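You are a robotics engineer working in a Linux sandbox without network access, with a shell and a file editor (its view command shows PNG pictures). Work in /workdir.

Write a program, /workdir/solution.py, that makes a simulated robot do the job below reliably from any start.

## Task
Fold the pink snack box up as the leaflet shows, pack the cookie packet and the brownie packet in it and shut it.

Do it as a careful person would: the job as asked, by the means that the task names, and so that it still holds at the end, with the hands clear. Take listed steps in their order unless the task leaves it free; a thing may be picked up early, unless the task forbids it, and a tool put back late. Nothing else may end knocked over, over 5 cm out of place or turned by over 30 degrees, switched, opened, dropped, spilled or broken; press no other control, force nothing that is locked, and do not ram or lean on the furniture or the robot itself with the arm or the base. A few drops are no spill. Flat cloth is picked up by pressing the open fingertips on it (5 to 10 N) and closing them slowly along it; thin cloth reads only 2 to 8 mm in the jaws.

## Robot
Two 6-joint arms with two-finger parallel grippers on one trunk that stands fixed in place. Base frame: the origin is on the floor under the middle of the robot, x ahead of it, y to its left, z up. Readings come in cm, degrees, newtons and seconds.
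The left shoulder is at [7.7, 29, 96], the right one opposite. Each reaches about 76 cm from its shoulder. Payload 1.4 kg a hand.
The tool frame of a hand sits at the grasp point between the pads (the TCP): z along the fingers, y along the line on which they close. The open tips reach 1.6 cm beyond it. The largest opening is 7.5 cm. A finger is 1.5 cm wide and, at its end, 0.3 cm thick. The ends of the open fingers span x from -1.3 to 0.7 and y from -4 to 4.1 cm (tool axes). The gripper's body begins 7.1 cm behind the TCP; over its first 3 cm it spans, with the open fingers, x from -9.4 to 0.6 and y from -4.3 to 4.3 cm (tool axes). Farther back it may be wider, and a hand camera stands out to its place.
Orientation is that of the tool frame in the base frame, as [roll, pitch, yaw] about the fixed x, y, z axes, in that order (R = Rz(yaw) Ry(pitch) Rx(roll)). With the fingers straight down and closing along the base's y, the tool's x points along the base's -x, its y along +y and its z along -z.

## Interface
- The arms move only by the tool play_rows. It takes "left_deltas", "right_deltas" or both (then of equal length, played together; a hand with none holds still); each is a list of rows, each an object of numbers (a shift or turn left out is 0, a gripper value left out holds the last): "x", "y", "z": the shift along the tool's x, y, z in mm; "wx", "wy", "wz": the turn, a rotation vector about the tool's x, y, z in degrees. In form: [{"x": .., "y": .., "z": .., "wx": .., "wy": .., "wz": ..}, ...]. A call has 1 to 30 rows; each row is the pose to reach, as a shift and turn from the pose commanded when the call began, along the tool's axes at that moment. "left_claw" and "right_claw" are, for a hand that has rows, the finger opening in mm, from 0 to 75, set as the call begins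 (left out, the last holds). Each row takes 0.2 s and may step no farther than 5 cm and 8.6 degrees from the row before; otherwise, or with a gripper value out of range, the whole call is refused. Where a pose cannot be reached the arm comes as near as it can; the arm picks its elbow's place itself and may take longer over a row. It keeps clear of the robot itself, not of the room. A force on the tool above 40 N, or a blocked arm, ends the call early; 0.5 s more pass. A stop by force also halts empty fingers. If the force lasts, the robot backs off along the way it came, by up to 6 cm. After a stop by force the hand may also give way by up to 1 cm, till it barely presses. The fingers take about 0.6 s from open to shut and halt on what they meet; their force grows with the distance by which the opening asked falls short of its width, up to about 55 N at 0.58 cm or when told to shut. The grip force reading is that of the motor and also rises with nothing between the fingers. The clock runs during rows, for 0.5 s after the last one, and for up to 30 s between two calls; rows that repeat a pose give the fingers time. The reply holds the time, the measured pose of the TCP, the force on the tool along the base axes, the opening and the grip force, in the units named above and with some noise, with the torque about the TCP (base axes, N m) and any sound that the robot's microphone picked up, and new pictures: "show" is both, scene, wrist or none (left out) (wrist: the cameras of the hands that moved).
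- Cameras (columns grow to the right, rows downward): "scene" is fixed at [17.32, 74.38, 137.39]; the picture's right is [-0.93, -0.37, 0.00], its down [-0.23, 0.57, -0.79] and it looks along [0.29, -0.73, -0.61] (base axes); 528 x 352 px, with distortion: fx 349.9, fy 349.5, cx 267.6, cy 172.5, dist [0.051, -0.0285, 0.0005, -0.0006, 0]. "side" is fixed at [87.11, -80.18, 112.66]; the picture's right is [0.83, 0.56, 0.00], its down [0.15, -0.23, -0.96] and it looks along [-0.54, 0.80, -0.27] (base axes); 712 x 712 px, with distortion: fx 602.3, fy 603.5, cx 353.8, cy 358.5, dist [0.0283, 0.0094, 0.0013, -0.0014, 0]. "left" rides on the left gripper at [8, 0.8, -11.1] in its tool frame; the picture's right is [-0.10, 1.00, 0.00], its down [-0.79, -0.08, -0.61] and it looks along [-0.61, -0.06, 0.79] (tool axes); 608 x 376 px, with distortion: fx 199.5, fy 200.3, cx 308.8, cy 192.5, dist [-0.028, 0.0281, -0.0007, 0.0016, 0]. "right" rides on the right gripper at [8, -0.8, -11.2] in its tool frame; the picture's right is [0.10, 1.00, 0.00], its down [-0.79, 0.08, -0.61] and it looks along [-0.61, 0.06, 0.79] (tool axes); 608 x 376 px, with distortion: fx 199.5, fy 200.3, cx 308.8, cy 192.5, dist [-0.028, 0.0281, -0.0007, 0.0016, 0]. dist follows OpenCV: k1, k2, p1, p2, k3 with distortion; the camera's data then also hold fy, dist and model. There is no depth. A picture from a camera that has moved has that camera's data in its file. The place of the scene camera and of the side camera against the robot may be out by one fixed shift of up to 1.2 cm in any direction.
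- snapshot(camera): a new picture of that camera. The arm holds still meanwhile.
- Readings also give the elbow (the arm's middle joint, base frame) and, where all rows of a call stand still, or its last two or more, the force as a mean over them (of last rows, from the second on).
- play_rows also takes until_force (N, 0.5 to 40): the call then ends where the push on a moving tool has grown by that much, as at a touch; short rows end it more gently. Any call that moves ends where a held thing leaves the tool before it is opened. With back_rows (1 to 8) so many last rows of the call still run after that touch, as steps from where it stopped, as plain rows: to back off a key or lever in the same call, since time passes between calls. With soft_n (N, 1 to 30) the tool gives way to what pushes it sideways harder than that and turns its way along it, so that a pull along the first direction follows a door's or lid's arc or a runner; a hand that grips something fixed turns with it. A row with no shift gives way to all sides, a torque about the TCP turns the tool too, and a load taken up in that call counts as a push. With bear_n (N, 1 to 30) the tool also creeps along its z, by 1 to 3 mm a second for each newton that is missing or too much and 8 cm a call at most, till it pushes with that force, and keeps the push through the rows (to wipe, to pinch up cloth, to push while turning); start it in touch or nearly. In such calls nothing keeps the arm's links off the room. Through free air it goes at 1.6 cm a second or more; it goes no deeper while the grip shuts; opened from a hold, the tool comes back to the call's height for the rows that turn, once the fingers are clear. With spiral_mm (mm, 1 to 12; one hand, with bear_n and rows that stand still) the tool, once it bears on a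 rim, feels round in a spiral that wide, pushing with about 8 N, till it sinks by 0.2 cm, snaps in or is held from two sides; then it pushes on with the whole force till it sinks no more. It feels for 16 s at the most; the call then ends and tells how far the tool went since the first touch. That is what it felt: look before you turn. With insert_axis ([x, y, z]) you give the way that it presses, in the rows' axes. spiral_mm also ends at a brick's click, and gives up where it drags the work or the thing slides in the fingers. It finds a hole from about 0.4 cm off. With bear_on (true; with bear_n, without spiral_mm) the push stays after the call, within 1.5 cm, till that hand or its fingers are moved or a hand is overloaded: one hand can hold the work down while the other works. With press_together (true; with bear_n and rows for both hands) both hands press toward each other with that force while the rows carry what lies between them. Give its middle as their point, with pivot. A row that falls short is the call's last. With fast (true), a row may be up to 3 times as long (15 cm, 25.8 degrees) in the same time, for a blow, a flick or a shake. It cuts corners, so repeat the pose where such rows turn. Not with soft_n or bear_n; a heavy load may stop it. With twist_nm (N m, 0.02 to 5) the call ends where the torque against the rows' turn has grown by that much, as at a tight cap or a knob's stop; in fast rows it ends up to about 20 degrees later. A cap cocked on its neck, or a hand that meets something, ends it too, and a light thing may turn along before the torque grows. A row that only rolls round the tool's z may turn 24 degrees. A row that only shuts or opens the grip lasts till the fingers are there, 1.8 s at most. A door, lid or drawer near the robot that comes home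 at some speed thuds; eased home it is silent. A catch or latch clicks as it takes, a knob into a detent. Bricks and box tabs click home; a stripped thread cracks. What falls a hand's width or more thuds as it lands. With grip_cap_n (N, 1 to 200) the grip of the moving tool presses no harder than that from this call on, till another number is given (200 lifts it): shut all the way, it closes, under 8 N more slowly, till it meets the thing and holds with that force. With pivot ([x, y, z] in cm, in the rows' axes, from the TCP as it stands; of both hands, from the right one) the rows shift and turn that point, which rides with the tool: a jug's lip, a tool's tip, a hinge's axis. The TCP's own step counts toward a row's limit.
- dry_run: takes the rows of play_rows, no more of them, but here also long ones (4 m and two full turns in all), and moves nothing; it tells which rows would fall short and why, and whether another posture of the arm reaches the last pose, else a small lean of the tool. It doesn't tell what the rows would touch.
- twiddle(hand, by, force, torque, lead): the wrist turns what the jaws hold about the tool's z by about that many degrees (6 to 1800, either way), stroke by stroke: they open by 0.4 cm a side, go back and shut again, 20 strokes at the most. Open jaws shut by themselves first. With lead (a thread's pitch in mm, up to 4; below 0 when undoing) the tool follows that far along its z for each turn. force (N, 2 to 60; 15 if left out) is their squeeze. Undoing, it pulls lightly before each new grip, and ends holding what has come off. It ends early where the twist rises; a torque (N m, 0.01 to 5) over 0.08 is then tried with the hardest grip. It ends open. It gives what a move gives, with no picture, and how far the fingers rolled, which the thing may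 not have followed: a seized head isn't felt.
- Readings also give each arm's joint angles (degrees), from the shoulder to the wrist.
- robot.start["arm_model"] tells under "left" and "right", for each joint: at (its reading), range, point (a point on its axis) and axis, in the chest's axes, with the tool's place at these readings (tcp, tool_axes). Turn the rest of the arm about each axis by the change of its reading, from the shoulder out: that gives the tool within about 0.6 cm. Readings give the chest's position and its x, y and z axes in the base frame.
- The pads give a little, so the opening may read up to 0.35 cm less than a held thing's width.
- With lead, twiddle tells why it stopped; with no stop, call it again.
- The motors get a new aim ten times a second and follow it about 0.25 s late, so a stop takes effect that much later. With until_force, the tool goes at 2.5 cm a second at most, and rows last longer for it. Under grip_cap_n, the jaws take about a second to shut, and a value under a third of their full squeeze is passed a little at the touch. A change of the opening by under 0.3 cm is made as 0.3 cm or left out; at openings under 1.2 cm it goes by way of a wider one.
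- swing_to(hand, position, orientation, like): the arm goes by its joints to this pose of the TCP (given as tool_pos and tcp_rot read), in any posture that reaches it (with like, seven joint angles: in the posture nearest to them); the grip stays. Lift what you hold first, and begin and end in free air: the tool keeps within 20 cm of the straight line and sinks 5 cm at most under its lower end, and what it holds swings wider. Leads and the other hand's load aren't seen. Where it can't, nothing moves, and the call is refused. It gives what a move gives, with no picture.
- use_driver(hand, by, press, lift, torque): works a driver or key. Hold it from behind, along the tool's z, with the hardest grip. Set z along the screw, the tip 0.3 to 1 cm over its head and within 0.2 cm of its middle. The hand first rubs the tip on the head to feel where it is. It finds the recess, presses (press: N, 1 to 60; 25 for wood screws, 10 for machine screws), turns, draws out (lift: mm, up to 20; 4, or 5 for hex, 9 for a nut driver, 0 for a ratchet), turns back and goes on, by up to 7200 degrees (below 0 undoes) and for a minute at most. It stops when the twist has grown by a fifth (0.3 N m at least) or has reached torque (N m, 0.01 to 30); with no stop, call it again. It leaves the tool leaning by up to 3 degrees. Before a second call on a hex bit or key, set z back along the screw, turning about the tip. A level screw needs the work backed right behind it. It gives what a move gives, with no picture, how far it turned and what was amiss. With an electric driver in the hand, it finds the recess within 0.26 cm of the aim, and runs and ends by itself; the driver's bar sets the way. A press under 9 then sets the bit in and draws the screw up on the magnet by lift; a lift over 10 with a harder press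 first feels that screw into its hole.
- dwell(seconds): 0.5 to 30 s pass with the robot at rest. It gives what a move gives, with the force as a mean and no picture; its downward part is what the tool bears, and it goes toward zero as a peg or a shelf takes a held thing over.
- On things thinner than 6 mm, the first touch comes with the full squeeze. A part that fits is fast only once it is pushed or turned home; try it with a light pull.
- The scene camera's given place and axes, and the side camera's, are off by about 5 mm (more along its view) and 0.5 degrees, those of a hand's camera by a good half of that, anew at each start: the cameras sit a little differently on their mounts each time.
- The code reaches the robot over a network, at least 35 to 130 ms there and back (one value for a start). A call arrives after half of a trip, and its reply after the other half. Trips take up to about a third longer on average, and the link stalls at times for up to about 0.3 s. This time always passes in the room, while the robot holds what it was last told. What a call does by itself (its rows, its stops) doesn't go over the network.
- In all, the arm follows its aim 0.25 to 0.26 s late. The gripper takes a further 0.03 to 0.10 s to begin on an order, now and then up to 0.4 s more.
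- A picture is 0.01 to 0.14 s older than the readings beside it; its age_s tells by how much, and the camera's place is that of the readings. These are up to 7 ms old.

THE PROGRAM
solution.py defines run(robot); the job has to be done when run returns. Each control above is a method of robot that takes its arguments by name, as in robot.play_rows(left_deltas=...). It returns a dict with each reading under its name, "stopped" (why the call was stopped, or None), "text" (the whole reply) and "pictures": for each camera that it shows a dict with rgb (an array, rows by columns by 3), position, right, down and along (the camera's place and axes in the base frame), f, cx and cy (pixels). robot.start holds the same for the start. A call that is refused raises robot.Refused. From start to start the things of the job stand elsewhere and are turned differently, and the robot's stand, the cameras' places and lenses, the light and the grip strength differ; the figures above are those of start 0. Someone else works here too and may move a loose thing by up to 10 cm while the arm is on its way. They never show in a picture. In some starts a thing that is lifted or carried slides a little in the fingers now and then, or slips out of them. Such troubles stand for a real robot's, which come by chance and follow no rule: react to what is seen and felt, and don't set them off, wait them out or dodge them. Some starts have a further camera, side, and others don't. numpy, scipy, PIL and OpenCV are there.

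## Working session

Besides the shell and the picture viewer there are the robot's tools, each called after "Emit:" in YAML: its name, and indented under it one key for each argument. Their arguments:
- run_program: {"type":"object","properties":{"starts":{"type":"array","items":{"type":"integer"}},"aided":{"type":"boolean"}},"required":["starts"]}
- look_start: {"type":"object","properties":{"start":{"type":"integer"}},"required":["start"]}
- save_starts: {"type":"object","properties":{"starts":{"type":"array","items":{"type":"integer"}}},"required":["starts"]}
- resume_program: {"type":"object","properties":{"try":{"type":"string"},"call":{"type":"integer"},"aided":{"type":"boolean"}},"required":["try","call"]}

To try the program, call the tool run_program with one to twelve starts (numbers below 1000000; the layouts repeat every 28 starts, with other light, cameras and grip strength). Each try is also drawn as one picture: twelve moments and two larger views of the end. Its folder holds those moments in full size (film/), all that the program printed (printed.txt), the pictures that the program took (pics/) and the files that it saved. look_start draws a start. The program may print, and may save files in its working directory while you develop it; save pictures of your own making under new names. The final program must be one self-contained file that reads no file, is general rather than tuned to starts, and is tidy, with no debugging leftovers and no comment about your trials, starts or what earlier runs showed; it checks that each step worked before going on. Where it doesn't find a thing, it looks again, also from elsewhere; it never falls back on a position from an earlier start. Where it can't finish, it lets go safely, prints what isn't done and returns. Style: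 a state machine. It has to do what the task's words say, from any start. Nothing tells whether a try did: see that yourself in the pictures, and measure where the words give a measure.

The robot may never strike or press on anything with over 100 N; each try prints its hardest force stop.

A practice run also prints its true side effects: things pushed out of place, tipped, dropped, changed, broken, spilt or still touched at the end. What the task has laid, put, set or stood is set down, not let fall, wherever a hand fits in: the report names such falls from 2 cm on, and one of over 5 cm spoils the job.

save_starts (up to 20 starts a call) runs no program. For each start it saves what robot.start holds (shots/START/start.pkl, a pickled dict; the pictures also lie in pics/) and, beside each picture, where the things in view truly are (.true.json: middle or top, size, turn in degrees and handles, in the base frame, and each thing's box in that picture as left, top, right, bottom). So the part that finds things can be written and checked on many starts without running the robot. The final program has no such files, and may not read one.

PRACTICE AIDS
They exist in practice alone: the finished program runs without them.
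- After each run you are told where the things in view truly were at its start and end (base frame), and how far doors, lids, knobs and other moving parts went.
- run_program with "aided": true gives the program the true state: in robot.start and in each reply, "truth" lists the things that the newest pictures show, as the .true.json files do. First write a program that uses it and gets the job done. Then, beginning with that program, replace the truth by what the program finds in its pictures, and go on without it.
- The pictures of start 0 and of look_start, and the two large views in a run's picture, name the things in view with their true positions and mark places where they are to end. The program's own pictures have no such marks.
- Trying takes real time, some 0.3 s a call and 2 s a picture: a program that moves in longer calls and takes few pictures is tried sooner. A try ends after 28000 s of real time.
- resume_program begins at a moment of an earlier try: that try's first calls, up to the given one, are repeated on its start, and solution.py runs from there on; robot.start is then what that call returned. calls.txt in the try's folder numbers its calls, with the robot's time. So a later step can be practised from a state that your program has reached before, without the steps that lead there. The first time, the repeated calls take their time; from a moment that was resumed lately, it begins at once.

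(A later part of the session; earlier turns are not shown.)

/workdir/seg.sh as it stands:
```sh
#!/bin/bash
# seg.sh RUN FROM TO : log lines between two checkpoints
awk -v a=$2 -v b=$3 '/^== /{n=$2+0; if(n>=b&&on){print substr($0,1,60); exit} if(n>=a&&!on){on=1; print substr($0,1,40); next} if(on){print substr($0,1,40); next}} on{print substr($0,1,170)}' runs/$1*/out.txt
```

View /workdir/v/a.png

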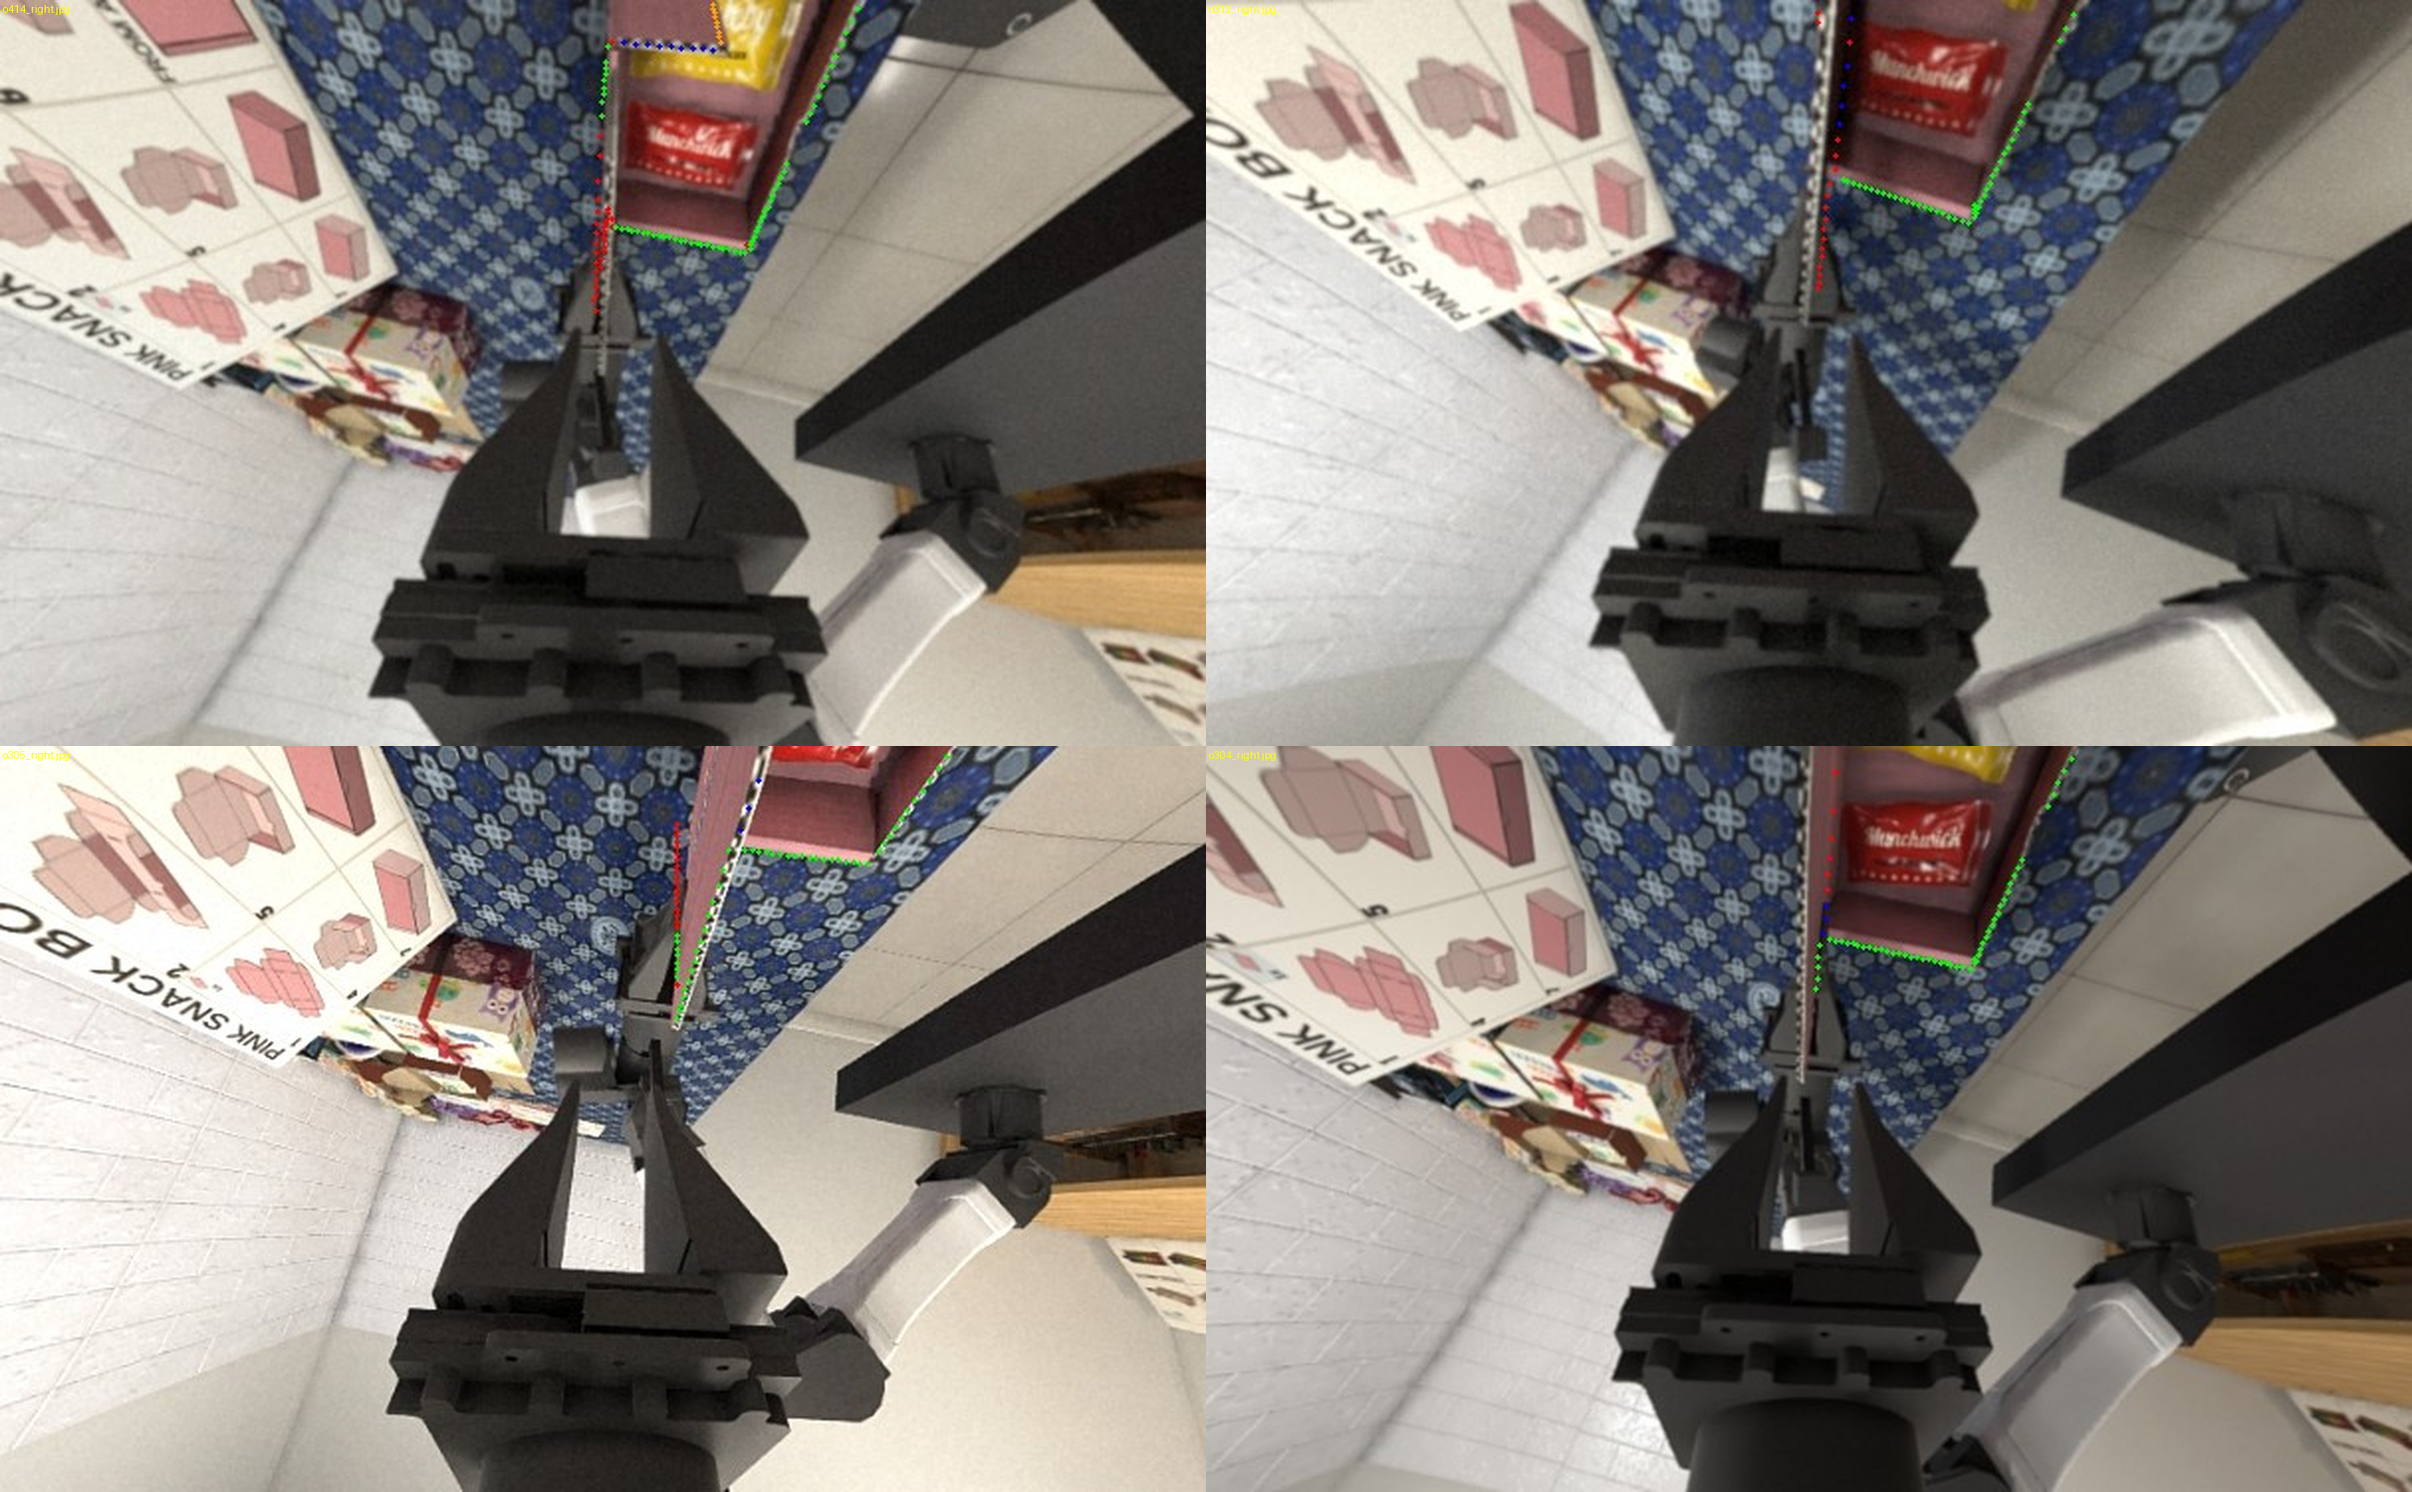

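```bash
cd /workdir && ./seg.sh 038_start60 472 509; ./seg.sh 038_start73 386 442 | grep -v "^[0-9]* lead"; ./seg.sh 038_start79 365 372
```

```text
== 472 t1198 c346 -> lower_lid F=90 B=91
474 look  l 0.91 n164 d 0.6,-0.0,-0.0 wL=100/103 
477 press l -9.0,-2.0,5.4 F 1,0,-14 w 0.0 
480 down r 4.3,-1.8,8.1 F -2,-1,-3 w 0.0 lid=73
481 off r 4.2,1.3,13.1 F -0,0,-0 w 0.0 lid=39
483 look  r 0.86 n144 d 0.6,0.2,0.8 lid=44/39 tuck=52/55 wL=100/103 
lid seen 44 52
== 484 t1258 c382 -> tuck_in F=90 B=91 l
lead [ 0.    0.53 -0.85] [1. 0. 0.] 0.5
486 look  r 0.71 n92 d 0.9,0.2,0.8 wL=100/103 
491 lead 44 52 r 0.5,-4.3,14.3 F -0,1,-0 w 3.4 B=90 lid=41 tuck=64 co=43.1,3.3,77.3,100 br=42.0,10.4,77.3,97 box=42.5,6.4,-82
492 lead 45 85 r 0.6,-4.2,12.7 F -0,3,-3 w 3.4 B=89 lid=46 tuck=86
493 lead 47 104 r 0.5,-3.8,11.8 F -0,4,-3 w 3.43 B=88 lid=49 tuck=104
494 lead 58 115 r 0.5,-4.6,9.1 F -0,4,-2 w 3.43 lid=63 tuck=116
495 lead 68 115 r 0.5,-4.9,7.3 F 0,4,-1 w 3.43 lid=72 tuck=117
496 lead 76 110 r 0.5,-5.1,5.8 F 0,4,-1 w 3.43 lid=80 tuck=115
497 lid 78 r 0.4,-1.7,8.3 F 0,-3,-1 w 5.51 F=88 lid=78 tuck=97
498 lid 85 r 0.3,-1.8,8.2 F -0,-1,-5 w 5.48 
499 lid 92 r 0.3,-1.8,8.0 F -0,2,-10 w 5.45 tuck=100
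502 off r 0.9,-2.5,8.7 F -1,-1,1 w 5.54 lid=75 tuck=98
504 look  r 0.96 n150 d 0.7,0.2,0.6 lid=94/75 tuck=78/98 wL=100/103 
lid seen 94 78
== 505 t1323 c416 -> finish F=88 B=90 li
== 509 t1342 c417 -> None tuck=98 efR=90 ebR=90 oR=90 tR=85 
== 386 t1107 c472 -> lower_lid F=90 B=90
route left lack 0.11
388 look  l 0.81 n151 d -0.0,-0.2,-1.1  
393 press l -8.9,0.0,5.5 F 0,-0,-14 w 0.0 
396 down r 4.4,-2.2,7.2 F -0,-1,-1 w 0.0 lid=78 tL=85 wL=103 co=42.2,1.5,77.3,104
397 off r 4.4,1.3,12.9 F -0,0,-0 w 0.0 B=91 lid=42
399 look  r 0.85 n144 d 0.0,-0.2,-0.5 wR=106/102 
lid seen 47 56
== 400 t1173 c524 -> tuck_in F=90 B=91 l
lead [ 0.    0.53 -0.85] [1. 0. 0.] 0.5
402 look  r 0.72 n126 d 0.1,-0.1,-0.7 wR=106/102 
413 lid 78 r 0.3,-3.0,7.2 F 0,-2,-1 w 5.54 tuck=97
414 lid 85 r 0.2,-3.2,6.0 F 0,-1,-2 w 5.54 lid=88 tuck=92
415 lid 92 r 0.2,-3.4,5.2 F 0,0,-6 w 5.55 lid=92 tuck=88
418 off r 0.3,-2.5,9.0 F 0,-0,0 w 5.54 
420 look  r 0.79 n82 d 0.1,0.1,-0.5 lid=82/92 tuck=91/88 wR=106 
lid seen 82 91
== 421 t1237 c565 -> tuck_in F=90 B=91 l
lead [ 0.    0.53 -0.85] [1. 0. 0.] 0.5
423 look  r 0.76 n141 d -0.0,0.0,-0.5 lid=83/92 tuck=115/88 wR=106/102 
434 lid 78 r 0.8,-3.6,6.9 F -0,-0,-1 w 5.54 lid=91
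435 lid 85 r 1.0,-4.1,5.4 F -0,0,-2 w 5.54 
436 lid 92 r 1.1,-4.0,5.2 F -0,3,-8 w 5.54 lid=92
439 off r 0.8,-2.7,8.7 F -0,0,1 w 5.54 
441 look  r 0.82 n85 d 0.1,0.1,-0.5 lid=83/92 tuck=92/88 wR=106 
lid seen 83 92
== 442 t1304 c602 -> tuck_in F=90 B=91 lid=92 tuck=88 efR=90
== 365 t941 c277 -> place_box efR=90 ebR
way [  44.    9. -108.] -> [ 41.   5. -88.] 13.4 0.6
 plan plan_snack l cost 2.9 worst 0/4 1.4 strain 0.0 ball 23 gap 0.1 wingR [-40  36 107   9 104 -40]
 plan plan_snack r cost 2.5 worst 0/4 1.4 strain 0.0 ball 23 gap 0.1 wingR [48 48 85 31 64 40]
way [  44.    9. -108.] -> [ 41.   5. -88.] 13.4 0.6
 plan plan_snack l cost 2.9 worst 0/4 1.4 strain 0.0 ball 23 gap 0.1 wingR [-40  36 107   9 104 -40]
 plan plan_snack r cost 2.5 worst 0/4 1.4 strain 0.0 ball 23 gap 0.1 wingR [48 48 85 31 64 40]
way [  44.    9. -108.] -> [ 41.   7. -88.] 13.4 0.7
 plan plan_snack l cost 4.1 worst 0/4 3.3 strain 0.0 ball 60 gap -0.2 wingR [-47  36 113  -2 121 -39]
 plan plan_snack r cost 3.7 worst 0/4 3.3 strain 0.0 ball 60 gap -0.2 wingR [ 49  39 107   0  59  39]
way [  44.    9. -108.] -> [ 40.  10. -84.] 26.4 1.0
 plan plan_snack l cost 3.9 worst 0/4 3.1 strain 0.0 ball 61 gap -0.2 wingR [-47  36 113  -2 121 -39]
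 plan plan_snack r cost 3.5 worst 0/4 3.1 strain 0.0 ball 61 gap -0.2 wingR [ 49  39 107   0  59  39]
367 look  l 0.87 n172 d -1.4,-1.0,-1.2 tuck=-3/-0 oL=80/90 
371 round l -9.8,-0.1,7.1 F 0,1,-5 w 2.6 lid=-1 co=45.5,6.1,77.3,-107 br=47.8,12.8,77.3,-110 box=45.9,9.9,-108
372 shut l -9.6,-1.3,5.5 F -0,-1,-0 w 0.0 
Setback in place_box: the fingers have missed the card
== 372 t957 c283 -> take_stock F=90 B=90 lid=-1 efR=90 tR=82
```

```bash
cd /workdir; wc -l src/*.py; cat ed.py; cat mk.sh; grep -n "^def \|^class \|    def " src/job.py
```

```text
   381 src/arm.py
   129 src/dev.py
    25 src/dev0.py
     8 src/devv.py
  1379 src/job.py
   140 src/kin.py
   183 src/model.py
    67 src/rig0.py
   477 src/see.py
  2789 total
def sub(path, *pairs):
    s=open(path).read()
    for a,b in zip(pairs[::2],pairs[1::2]):
        assert s.count(a)==1, (path, a, s.count(a))
        s=s.replace(a,b)
    open(path,'w').write(s)
def cut(path, a, b, new):
    s=open(path).read(); assert s.count(a)==1,(a,s.count(a)); i=s.index(a); j=s.index(b,i) if b else len(s); open(path,'w').write(s[:i]+new+s[j:])
J,A,V,M,D='src/job.py','src/arm.py','src/see.py','src/model.py','src/dev.py'
#!/bin/bash
# mk.sh [STOP_AT [RESUME_AS]] ; extra experiment file in $X
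cat src/kin.py src/model.py src/see.py src/arm.py src/job.py src/devv.py src/dev.py $X > solution.py
[ -n "$1" ] && echo "STOP_AT = '$1'" >> solution.py
[ -n "$2" ] && echo "RESUME_AS = '$2'" >> solution.py
python3 -m py_compile solution.py
8:def heading(azimuth, dip):
12:def azimuth(v):
16:def hands(azimuths, dips, roll=30):
21:def placed(point, R, at=TIP, force=ORIGIN):
26:def lowest(R):
32:def against(frames, push, angle, R):
46:def between(keys, values, at):
53:def cheapest(costs, links):
66:def span(a, b, size):
70:def ramp(angles, values):
84:class Job:
85:    def __init__(self, robot):
91:    def step(self, point, R, at=TIP, force=ORIGIN):
96:    def imagine(self, place=None, tip=None, **angles):
108:    def supposing(self, x):
121:    def frames(self, **changes):
124:    def level(self):
128:    def choose(self, side, options, other=None):
148:    def plan_push(self, side, push, keys, first=None):
189:    def push_step(self, push, angle, axes, loaded=False):
193:    def pusher(self, side, push, keys, first=None):
198:    def wait(self, seconds):
202:    def look(self, *cameras, otherwise=(), least=0.4, shift=2.8):
213:    def vantage(self, side, X):
229:    def survey(self, side, names, otherwise=(), least=0.4):
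239:    def press(self, side, step, force, above=2.5):
246:    def unpress(self, side):
250:    def shut_on(self, side, name):
256:    def grip_pose(self, side):
259:    def carry(self, states, speed=5.0, turn=25.0, riders=()):
271:    def let_go(self, *sides, opening=2.5, back=5.5):
278:    def begin(self):
282:    def find_blank(self):
301:    def calibrate(self):
320:    def map_table(self):
337:    def park(self, *sides):
342:    def ear_step(self, ear, axes, angle, inside=0.0, below=0.0, force=ORIGIN):
350:    def plan_ear(self):
378:    def lift_ear(self):
412:    def crowding(self, places, x, margin):
424:    def places(self, yaw, slope, x, margin):
435:    def way_to(self, yaw, slope, x=None, margin=1.2, worth=1.0):
444:    def way(self, goal, x):
455:    def is_at(self, place):
458:    def pinches(self, name, depths, places, leans):
466:    def take(self, side, name, G, depth=3.0):
481:    def flat_place(self):
486:    def tipped(self, place, tip, front, back=2.0):
492:    def place_blank(self):
534:    def fork(state, force):
538:    def prop_lid(self):
561:    def raise_front(self):
588:    def hold_down(self, side, points, states, force, above=2.5):
596:    def raise_back(self):
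621:    def set_back(self):
645:    def hold(self, side, force=7.0):
649:    def plan_grip(self, side, name, places, states, opening):
658:    def take_front(self):
667:        def scoop(a, before=0.0, force=0.0):
686:    def slide(self, holder, way, *riders):
696:    def make_room(self, side, plan, enough=2.0):
717:    def fold_ear(self, side, ear, top, seconds):
738:    def fold_ears(self):
749:    def hand_over(self):
757:    def square_back(self):
772:    def rolled(self, s):
777:    def bent(self, name, angle):
784:    def roll_axes(self, roll, lean):
790:    def rolling(self, roll, angle, force=0.0):
803:    def roll_poses(self, roll, angles, force):
806:    def roll_over(self, rolls, angles, force, lift=0.0):
817:    def fold_side(self):
825:        def raising(roll, lean, a, loaded=False):
829:        def beside(roll, lean):
832:        def plan():
868:    def lock_side(self):
873:        def squeeze(path, force, opening=0):
899:    def place_box(self):
926:    def mind_snacks(self, *others):
930:    def in_box(self, name):
933:    def packed(self, name):
938:    def lying(self, T):
945:    def spot(self, name, view):
954:    def find_snack(self, name):
967:    def plan_snack(self, name):
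985:    def take_snack(self):
1014:    def set_down(self, side, step):
1023:    def put_snack(self):
1054:    def through(self, **angles):
1059:    def hand_at(self, side, x):
1063:    def pinch_poses(self, name, G, states, others):
1068:    def fold_wings(self):
1093:    def crease_wings(self):
1126:    def unroll(self, side, roll):
1137:    def fold_tuck(self):
1162:    def hold_ridge(self, states, force):
1175:    def closing(self, lid, tuck):
1179:    def lower_lid(self):
1193:    def check_lid(self, lid, tuck):
1206:    def straddle(self, R, place, lid, tuck, opening, force=0.0):
1214:    def tuck_in(self):
1221:        def pressing(R, place, angle, force):
1251:    def finish(self):
1258:    def withdraw(self):
1271:    def take_stock(self):
1295:    def next_step(self):
1313:    def give_up(self):
1327:    def advance(self, state):
```

```bash
cd /workdir; sed -n 1,420p src/job.py
```

```text
# ---------------------------------------------------------------- choosing poses
ORIGIN = np.zeros(3)
CORNERS = np.insert(OUTLINE[0], 2, 0, 1)


def heading(azimuth, dip):
    return np.array([cos(dip) * cos(azimuth), cos(dip) * sin(azimuth), -sin(dip)])


def azimuth(v):
    return math.degrees(math.atan2(v[1], v[0]))


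def hands(azimuths, dips, roll=30):
    """Tool axes with the fingers pointing each of these ways, at every roll."""
    return [aim(heading(a, d), heading(a, d - 90)) @ rot(UP, r) for a in azimuths for d in dips for r in range(0, 360, roll)]


def placed(point, R, at=TIP, force=ORIGIN):
    """The step with these axes that has this point of the tool at that point."""
    return Step(pose(R, point - R @ at), force, at)


def lowest(R):
    """The part of the shut fingertips that meets a level surface first."""
    x, y = np.clip(-R[2, :2] / 0.15, -1, 1)
    return np.array([0.75 * x - 0.05, 0.3 * y, 1.6])


def against(frames, push, angle, R):
    """The step at which a finger, its tip behind the push's point, just touches the panels' outside."""
    *point, force = (value(angle) if callable(value) else value for value in (*push.point, push.force))
    ks = [NAMES.index(n) for n in push.panels]
    F, balls = frames[ks[0]], hand_balls(push.opening)[:FINGER_BALLS]
    finger = -math.copysign(1, R[:, 1] @ F[:3, 2])
    step = placed(apply(F, (*point, 0)), R, TIP + (0, finger * push.opening / 2, 0), F[:3, 2] * force)
    balls = balls[balls[:, 1] * finger > 0] if push.opening else balls
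    P = apply(inv(F) @ step.T, balls[:, :3])
    beside = np.maximum((P[:, :2] @ FENCES[ks, :, :2].transpose(0, 2, 1) + FENCES[ks, None, :, 2]).max(-1).min(0), 0)
    over = beside < balls[:, 3]
    return step.moved(-F[:3, 2] * (P[over, 2] + np.sqrt(balls[over, 3] ** 2 - beside[over] ** 2)).max())


def between(keys, values, at):
    """The tool axes at this place between the keys."""
    k = np.interp(at, keys, np.arange(len(keys)))
    i = min(int(k), len(keys) - 2)
    return blend(pose(values[i]), pose(values[i + 1]), k - i)[:3, :3]


def cheapest(costs, links):
    """The cheapest way to pick one of each layer, and what it costs."""
    total, before = costs[0], []
    for cost, link in zip(costs[1:], links):
        ways = total[:, None] + link
        total = cost + ways.min(0)
        before.append(ways.argmin(0))
    chain = [int(total.argmin())]
    for best in before[::-1]:
        chain.insert(0, int(best[chain[0]]))
    return chain, total.min()


def span(a, b, size):
    return np.linspace(a, b, max(2, math.ceil(abs(b - a) / size) + 1))


def ramp(angles, values):
    return lambda angle: np.interp(angle, angles, values)


# What is pushed, where, the box's state at each angle, and how hard. With an opening, the panel lies between the
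# fingers. Sway lists other angles that the back wall may take meanwhile.
Push = collections.namedtuple('Push', 'panels point state force opening sway', defaults=[0.0, ()])
# A flap that is rolled over: where along its crease, the hand's tilt along it, the camera's side and the first lean.
Roll = collections.namedtuple('Roll', 'flap place tilt camera lean')
# A packet in a hand: the hand's pose on it, its pose to come in the box, and the step at which it was taken.
Cargo = collections.namedtuple('Cargo', 'side name grip slot source')


# ---------------------------------------------------------------- the job
class Job:
    def __init__(self, robot):
        self.rig = Rig(robot)
        self.world = self.rig.world
        self.grips, self.snacks, self.views, self.sights, self.locked = {}, {}, [], [], []
        self.visits, self.cargo = collections.Counter(), None

    def step(self, point, R, at=TIP, force=ORIGIN):
        """A step given in the box's frame."""
        B = self.world.box()
        return placed(apply(B, point), B[:3, :3] @ R, np.asarray(at, float), B[:3, :3] @ force)

    def imagine(self, place=None, tip=None, **angles):
        """The estimate as it would be with the box placed, tipped or folded otherwise."""
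        x = self.world.x.copy()
        if place is not None:
            x[World.PLACE] = place
        if tip is not None:
            x[World.TIP] = tip
        for name, angle in angles.items():
            x[self.world.index(name)] = angle
        return x

    @contextlib.contextmanager
    def supposing(self, x):
        """Plan as if the box, with the hands that grip it, were in this state."""
        real = self.world.x, {arm: arm.supposed for arm in self.rig.arms.values()}
        for side, name in self.grips.items():
            self.rig.arms[side].supposed = self.world.frames(x)[NAMES.index(name)] @ self.grip_pose(side)
        self.world.x = x
        try:
            yield
        finally:
            self.world.x = real[0]
            for arm, T in real[1].items():
                arm.supposed = T

    def frames(self, **changes):
        return self.world.frames(self.imagine(**changes))

    def level(self):
        """The axes of the box as it would stand flat on the table."""
        return rot(UP, self.world.x[World.PLACE][2])

    def choose(self, side, options, other=None):
        """Of options (cost, poses, result) the result with the least cost and trouble, and that sum."""
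        other = self.rig.arms[OTHER[side]].balls() if other is None else other
        strain = self.rig.arms[side].strain
        bounded = [(cost + max(strain(T) for T, *_ in poses), cost, poses, result) for cost, poses, result in options]
        best, least = None, np.inf
        for bound, cost, poses, result in sorted(bounded, key=lambda option: option[0]):
            if bound >= least:
                break
            worst = 0.0
            for T, opening, frames, *near in poses:
                worst = max(worst, self.rig.trouble(side, T, opening, frames, *near or [other]))
                if cost + worst >= least:
                    break
            else:
                best, least = result, cost + worst
                chosen = poses  #D
        explain(self, side, least, chosen, other)  #D
        return best, least

    def plan_push(self, side, push, keys, first=None):
        """Tool axes for a push at these angles, so that the arm has room all the way and turns little; and the trouble."""
        arm, other, level = self.rig.arms[side], self.rig.arms[OTHER[side]].balls(), self.level()
        lids, on_lid = [self.frames(back=a) for a in push.sway], CARRIES[NAMES.index('lid')][:, None, None]
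        trouble = lambda step, frames: self.rig.trouble(side, step.T, push.opening, [frames] + [np.where(on_lid, F, frames) for F in lids], other)
        layers, costs, joints = [], [], []
        for angle in keys:
            frames, options = self.world.frames(push.state(angle)), []
            normal = frames[NAMES.index(push.panels[0])][:3, 2]
            for R in [first] if first is not None and not layers else PUSH_AXES:
                _, across, facing = normal @ level @ R
                if facing > -0.5 and (abs(across) > 0.65 or not push.opening) or R is first:
                    step = against(frames, push, angle, level @ R)
                    cost = (max(-facing - (0.2 if push.opening else 0.1), facing - 0.75 - 0.25 * abs(normal[2]), 0) / 0.4) ** 2
                    cost += step.force @ step.force * (1 - facing ** 2) / 40
                    options.append((arm.strain(step.T), cost, step, R, np.sign(across) * push.opening))
            options.sort(key=lambda option: option[0])
            options = options[:max(20, sum(option[0] < 1.5 for option in options))]
            entering = not layers and not push.opening
            costs.append(np.array([cost + max(trouble(step, frames), entering and trouble(step.back(ENTRY), frames))
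                                   for _, cost, step, _, _ in options]))
            joints.append([(*solve_arm(side, step.T)[0] * (1, 1, 1, 1, 1, 0.7), 100 * finger) for _, _, step, _, finger in options])
            layers.append([option[3] for option in options])
        links, tried = [(cdist(a, b) / 70) ** 2 for a, b in zip(joints, joints[1:])], {}
        for _ in range(150):
            chain, total = cheapest(costs, links)
            axes = [layer[i] for layer, i in zip(layers, chain)]
            new = [link for link in zip(itertools.count(), chain, chain[1:]) if link not in tried]
            for k, i, j in new:
                worst = max(trouble(self.push_step(push, a, between(keys, axes, a)), self.world.frames(push.state(a)))
                            for a in np.linspace(keys[k], keys[k + 1], 5)[1:-1])
                tried[k, i, j] = extra = max(2 * worst - costs[k][i] - costs[k + 1][j], 0)
                links[k][i, j] += extra
                if extra > 1:
                    links[k] += 0.1 * extra * np.outer(*(np.exp(-(cdist(q, [q[n]])[:, 0] / 40) ** 2) for q, n in zip(joints[k:], (i, j))))
            if not new:
                break
        explain(self, side, total, [(self.push_step(push, a, between(keys, axes, a)).T, push.opening, self.world.frames(push.state(a))) for a in span(keys[0], keys[-1], 7)], other)  #D
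        poses = [(self.push_step(push, a, between(keys, axes, a)), self.world.frames(push.state(a))) for a in span(keys[0], keys[-1], 7)]
        return axes, max(itertools.starmap(trouble, poses + [(poses[0][0].back(ENTRY), poses[0][1])] * (not push.opening)))

    def push_step(self, push, angle, axes, loaded=False):
        step = against(self.world.frames(push.state(angle)), push, angle, self.level() @ axes)
        return step if loaded else step.pushing(ORIGIN)

    def pusher(self, side, push, keys, first=None):
        """A function that gives the steps of this push from one angle to another; only a rising one bears its force."""
        axes = self.make_room(side, lambda: self.plan_push(side, push, keys, first))
        return lambda a, b: [self.push_step(push, c, between(keys, axes, c), b > a) for c in span(a, b, 7)]

    def wait(self, seconds):
        for part in np.diff(span(0, seconds, 30)):
            self.rig.take(self.rig.robot.dwell(seconds=max(float(part), 0.5)))

    def look(self, *cameras, otherwise=(), least=0.4, shift=2.8):
        """Bring the estimate up to date; gives the share of the box's edges that show where they should."""
        before = apply(self.world.box(), CORNERS)
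        fit, self.views = self.rig.look(*cameras, otherwise=otherwise)
        report(self.rig, fit, self.views)  #D
        if fit['seen'].sum() < 25:
            return 0.0
        need(fit['share'] >= least, 'the box is not as it should be')
        need(np.abs(apply(self.world.box(), CORNERS) - before)[:, :2].max() < shift, 'the box has shifted')
        return fit['share']

    def vantage(self, side, X):
        """Bring this hand's camera to where it sees these points well."""
        rig, frames = self.rig, self.world.frames()
        arm, other = rig.arms[side], rig.arms[OTHER[side]].balls()
        middle, lens, options = X.mean(0), self.world.lens[side][:3, 3], []
        now = solve_arm(side, arm.goal.T)[0]
        for R in hands(range(0, 360, 45), (80, 62, 45), 45):
            eye = middle - R @ (-0.25, 0, 0.97) * 23
            T = pose(R, eye - R @ lens)
            if arm.strain(T) < 0.5:
                seen = (first_hit(frames, eye, X)[1] > 0.96) & ~hidden(other, eye, X)
                turn = np.linalg.norm((solve_arm(side, T)[0] - now) * SWEEP)
                options.append((3 * (1 - seen.mean()) + (turn / 60) ** 2 + R[2, 2] + 1, [(T, arm.opening, frames)], T))
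        if options:
            rig.travel(side, self.choose(side, options)[0])

    def survey(self, side, names, otherwise=(), least=0.4):
        """Look at these panels from where they show well."""
        mine = np.isin(RIM_PANEL, [NAMES.index(n) for n in names])
        F = self.world.frames()[RIM_PANEL[mine]]
        self.vantage(side, np.einsum('nij,nj->ni', F[:, :3, :3], RIM_POINT[mine])[::3] + F[::3, :3, 3])
        held = self.grips or any(arm.goal.force.any() for arm in self.rig.arms.values())
        share = self.look(side, otherwise=otherwise, least=least, shift=2.8 if held else np.inf)
        need(share > 0, 'too little of the box shows')

    # ------------------------------------------------------------ holding
    def press(self, side, step, force, above=2.5):
        """Hold the card down with the shut fingertips."""
        self.rig.travel(side, step.moved(above * UP), 0)
        self.rig.settle(side, 0.25)
        self.rig.move({side: [step.moved(0.2 * UP).pushing(-1.5 * UP), step.pushing(-force * UP)]}, speed=3.5)
        brief(self.rig, side, 'press')  #D

    def unpress(self, side):
        free = self.rig.arms[side].goal.pushing(ORIGIN)
        self.rig.move({side: [free, free.moved(2.5 * UP)]}, speed=6)

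    def shut_on(self, side, name):
        self.rig.move({}, claws={side: 0}, rest=2, grip_cap_n=200)
        brief(self.rig, side, 'shut')  #D
        self.grips[side] = name
        need(self.rig.arms[side].opening > 0.1, 'the fingers have missed the card')

    def grip_pose(self, side):
        return inv(self.world.frames()[NAMES.index(self.grips[side])]) @ self.rig.arms[side].pose()

    def carry(self, states, speed=5.0, turn=25.0, riders=()):
        """Take the panels that the hands grip through these states of the box."""
        frames, grips = [self.world.frames(x) for x in states], {side: self.grip_pose(side) for side in self.grips}
        paths = {side: [Step(F[NAMES.index(self.grips[side])] @ G, at=ORIGIN) for F in frames] for side, G in grips.items()}
        for side in riders:
            goal = self.rig.arms[side].goal
            paths[side] = [Step(F[0] @ inv(self.world.box()) @ goal.T, goal.force, goal.at) for F in frames]
        self.rig.move(paths, speed, turn)
        self.world.suppose(states[-1])
        for side in grips: brief(self.rig, side, 'carried')  #D
        need(all(self.rig.arms[side].opening > 0.1 for side in grips), 'the card has slipped out of the fingers')

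    def let_go(self, *sides, opening=2.5, back=5.5):
        self.rig.insist({}, claws=dict.fromkeys(sides, opening), grip_cap_n=200)
        self.rig.insist({side: self.rig.arms[side].goal.back(back) for side in sides}, speed=6)
        for side in sides:
            self.grips.pop(side, None)

    # ------------------------------------------------------------ getting to know the table
    def begin(self):
        self.sights = [self.rig.view(camera, self.rig.reply if camera in self.rig.reply.get('pictures', ()) else None) for camera in CAMERAS]
        return 'find_blank'

    def find_blank(self):
        """Seek the flat blank all over the table, with the fixed camera and, failing that, with all three."""
        world, views = self.world, self.sights[:1]
        for attempt in range(3):
            T, share = world.locate(views, 'box', pose(None, (48, 8, world.x[World.TABLE])), 52, 0.6, range(0, 360, 4))
            if share > 0.5:
                break
            self.park(*list(BASE)[:attempt + 1])
            views = [self.rig.view(camera) for camera in CAMERAS]
        need(share > 0.5, 'the blank is not to be seen')
        place = *T[:2, 3], azimuth(T[:, 0])
        for i, value, spread in zip(itertools.count(World.PLACE.start), place, (3, 3, 4)):
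            world.forget(i, value, spread)
        fit = world.fit(views[:1], 12)
        if fit['share'] > 0.6:
            world.accept(fit, views[:1])
        report(self.rig, fit, views[:1])  #D
        return 'calibrate'

    def calibrate(self):
        """Look at the blank with each hand turned three ways; this shows the errors of its joints and its camera."""
        rig = self.rig
        for side in ('right', 'left'):
            self.park(OTHER[side])
            for twist, height, opening in ((0, 12, 7.5), (55, 9, 0), (-55, 9, 7.5)):
                middle, frames, options = self.world.box()[:3, 3], self.world.frames(), []
                way = azimuth(middle - BASE[side])
                for dip, short in itertools.product((82, 72, 62, 52, 45), (0, 4, 8, 12)):
                    R = aim(heading(way, dip), heading(way, dip + 90)) @ rot(UP, twist)
                    T = pose(R, middle + height * UP - R[:, 0] * (3, 3, 0) - short * heading(way, 0))
                    options.append((((82 - dip) / 50) ** 2 + (short / 8) ** 2, [(T, opening, frames)], T))
                rig.travel(side, self.choose(side, options)[0], opening)
                if self.look(side, least=0, shift=np.inf) < 0.6:
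                    self.sights[0] = rig.view('scene')
                    return 'find_blank'
                self.sights += self.views
        return 'map_table'

    def map_table(self):
        """Find the packets, and the room that there is to work in."""
        world = self.world
        plane = pose(None, (48, -5, world.x[World.TABLE] + BOARD + SNACK_MIDDLE))
        self.sights.append(self.rig.view('scene'))
        for name in SNACKS:
            self.snacks[name], share = world.locate(self.sights, name, plane, 42, 0.45, range(0, 180, 12))
            spotted(self, name, self.sights[3], self.snacks[name], share)  #D
            if share < 0.3:
                self.find_snack(name)
        self.mind_snacks()
        a, b = (T[:3, 3] for T in self.snacks.values())
        self.rig.table, self.sights = Table(world, self.sights, pose(rot(UP, azimuth(b - a)), (a + b) / 2)), []
        mapped(self)  #D
        return 'lift_ear'

    # ------------------------------------------------------------ the first grip
    def park(self, *sides):
        for side in sides:
            if np.linalg.norm(self.rig.arms[side].goal.T[:3, 3] - PARK[side][:3, 3]) > 1:
                self.rig.travel(side, PARK[side])

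    def ear_step(self, ear, axes, angle, inside=0.0, below=0.0, force=ORIGIN):
        """The step with the outer finger's face at the end of this ear; the force is along and across the ear."""
        s = SIGN[ear[-1]]
        along, across = np.array([s * cos(angle), 0, sin(angle)]), np.array([-s * sin(angle), 0, cos(angle)])
        point = (s * 8.5, -8.3, 0) + 5.7 * along - (s * inside, 0, below)
        at = (lowest(axes)[0], np.sign(axes[0, 1] * s) * EAR_OPENING / 2, 1.6)
        return self.step(point, axes, at, -force[0] * along + force[1] * across)

    def plan_ear(self):
        """The ear, the hand and its axes, and the other hand's press, with which the first fold is easiest."""
        plans, flat = [], self.world.frames()
        for ear, side in itertools.product(('ear_fL', 'ear_fR'), BASE):
            s, options = SIGN[ear[-1]], []
            for tilt, camera in itertools.product((0, -10, 10, -20, 20, -30, 30), (-1, 1)):
                axes = rot((0, s, 0), 7) @ aim((0, sin(tilt), -cos(tilt)), (0, camera, 0))
                steps = [self.ear_step(ear, axes, a, below=b) for a, b in ((0, -0.2), (100, 1.5), (100, -2))]
                options.append(((tilt / 30) ** 2, [(p.T, EAR_OPENING, flat) for p in steps], (axes, steps)))
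            (axes, steps), cost = self.choose(side, options, FAR_AWAY)
            plans.append((cost + 0.6 * (ear != 'ear_fL') + 0.3 * (side == 'right'), ear, side, axes, steps))
        best, least = None, np.inf
        for cost, ear, side, axes, steps in sorted(plans, key=lambda plan: plan[0]):
            if cost >= least:
                break
            holder, options = OTHER[side], []
            for u, v in itertools.product((2, 5.5), (0, 4.5, 8)):
                point = apply(self.world.box(), (-SIGN[ear[-1]] * u, v - 8.3, CARD))
                way = azimuth(point - BASE[holder])
                for R in hands((way - 40, way, way + 40), (78, 68, 58, 48), 45):
                    step = placed(point, R, lowest(R))
                    options.append((((1 + R[2, 2]) / 0.3) ** 2 + 0.04 * v + 0.02 * u, [(step.pushing(-12 * UP), 0, flat)], (step, v)))
            (step, v), more = self.choose(holder, options, np.vstack([arm_balls(side, p.T, EAR_OPENING) for p in steps]))
            if cost + more < least:
                best, least = (ear, side, axes, step, 10 + 0.6 * v), cost + more
        print('plan_ear', best[:2], round(least, 2), best[2][:, 2], 'holder', apply(inv(self.world.box()) @ best[3].T, TIP), best[3].T[:3, 2])  #D
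        return best

    def lift_ear(self):
        """One hand holds the blank down. The other lifts an ear by friction on its end and bends it up as a handle."""
        rig = self.rig
        ear, side, axes, hold, force = self.plan_ear()
        at = functools.partial(self.ear_step, ear, axes)
        self.park(OTHER[side])
        rig.travel(side, at(0, -0.5, -7), EAR_OPENING)
        self.world.loosen(0.3, 1)
        self.look(side, least=0.5)
        self.press(OTHER[side], hold, force)
        rig.move({side: at(0, -0.5, -2.5)}, speed=6)
        self.world.loosen(0.2, 0.7)
        self.look(side)
        rig.move({side: at(0, -0.5, -0.9)}, speed=3)
        rig.settle(side)
        low = rig.touch(side, at(0, -0.5))
        brief(rig, side, f'touch {low:.2f}')  #D
        rig.move({side: [at(0, 0, low, (2.0, -1.5)), at(0, 0, low, (3.5, -0.5))]}, speed=2, rest=2)
        brief(rig, side, 'push')  #D
        rig.move({side: [at(a, 0, low, (3.5 - a / 40, min(0.9, a / 14))) for a in range(3, 52, 4)]}, speed=2, rest=3)
        brief(rig, side, 'lift')  #D
        rig.move({side: [at(40, -0.6, low), at(25, -1.0, low), at(22, -0.9, low + 1.4)]}, speed=4)
        brief(rig, side, 'off')  #D
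        rig.move({side: at(22, 0, low + 1.4, (2.5, 0))}, speed=2, rest=2)
        rig.move({side: [at(a, 0, low + 1.4, (max(3.3 - a / 25, 0), 0.9)) for a in range(26, 103, 4)]}, speed=3, rest=10)
        brief(rig, side, 'stand')  #D
        rig.move({side: [at(a, 0, low + 1.4) for a in (85, 70, 55)] + [at(45, -0.8, 0), at(45, -0.8, -5)]}, speed=7)
        self.unpress(OTHER[side])
        self.world.expect(8.0, **{ear: 55})
        self.world.loosen(0.3, 1.5)
        self.look(side, otherwise=[self.imagine(**{ear: 5})])
        return 'place_blank' if self.world.angle(ear) > 35 else 'lift_ear'

    # ------------------------------------------------------------ moving the blank
    def crowding(self, places, x, margin):
        """For each of these places of a box so folded, how far it would lack the margin to other things, or support."""
        table, F = self.rig.table, (inv(self.world.box(x)) @ self.world.frames(x))[RIM_PANEL[::4]]
        P = np.einsum('nij,nj->ni', F[:, :3, :3], RIM_POINT[::4]) + F[:, :3, 3]
        turn, middle = np.exp(1j * np.radians(places[:, 2:])), (places[:, :2] @ (1, 1j))[:, None]
        low, P = P[:, 2] < 3.5, P @ (1, 1j, 0) * turn + middle
        P = np.stack([P.real, P.imag], -1)
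        flat = x[self.world.index('front')] < 30
        borne = np.r_[OUTLINE[0] @ (1, 1j), np.array([-8.5 - 7.5j, -11.8j, 8.5 - 7.5j]) * flat] * turn + middle
```

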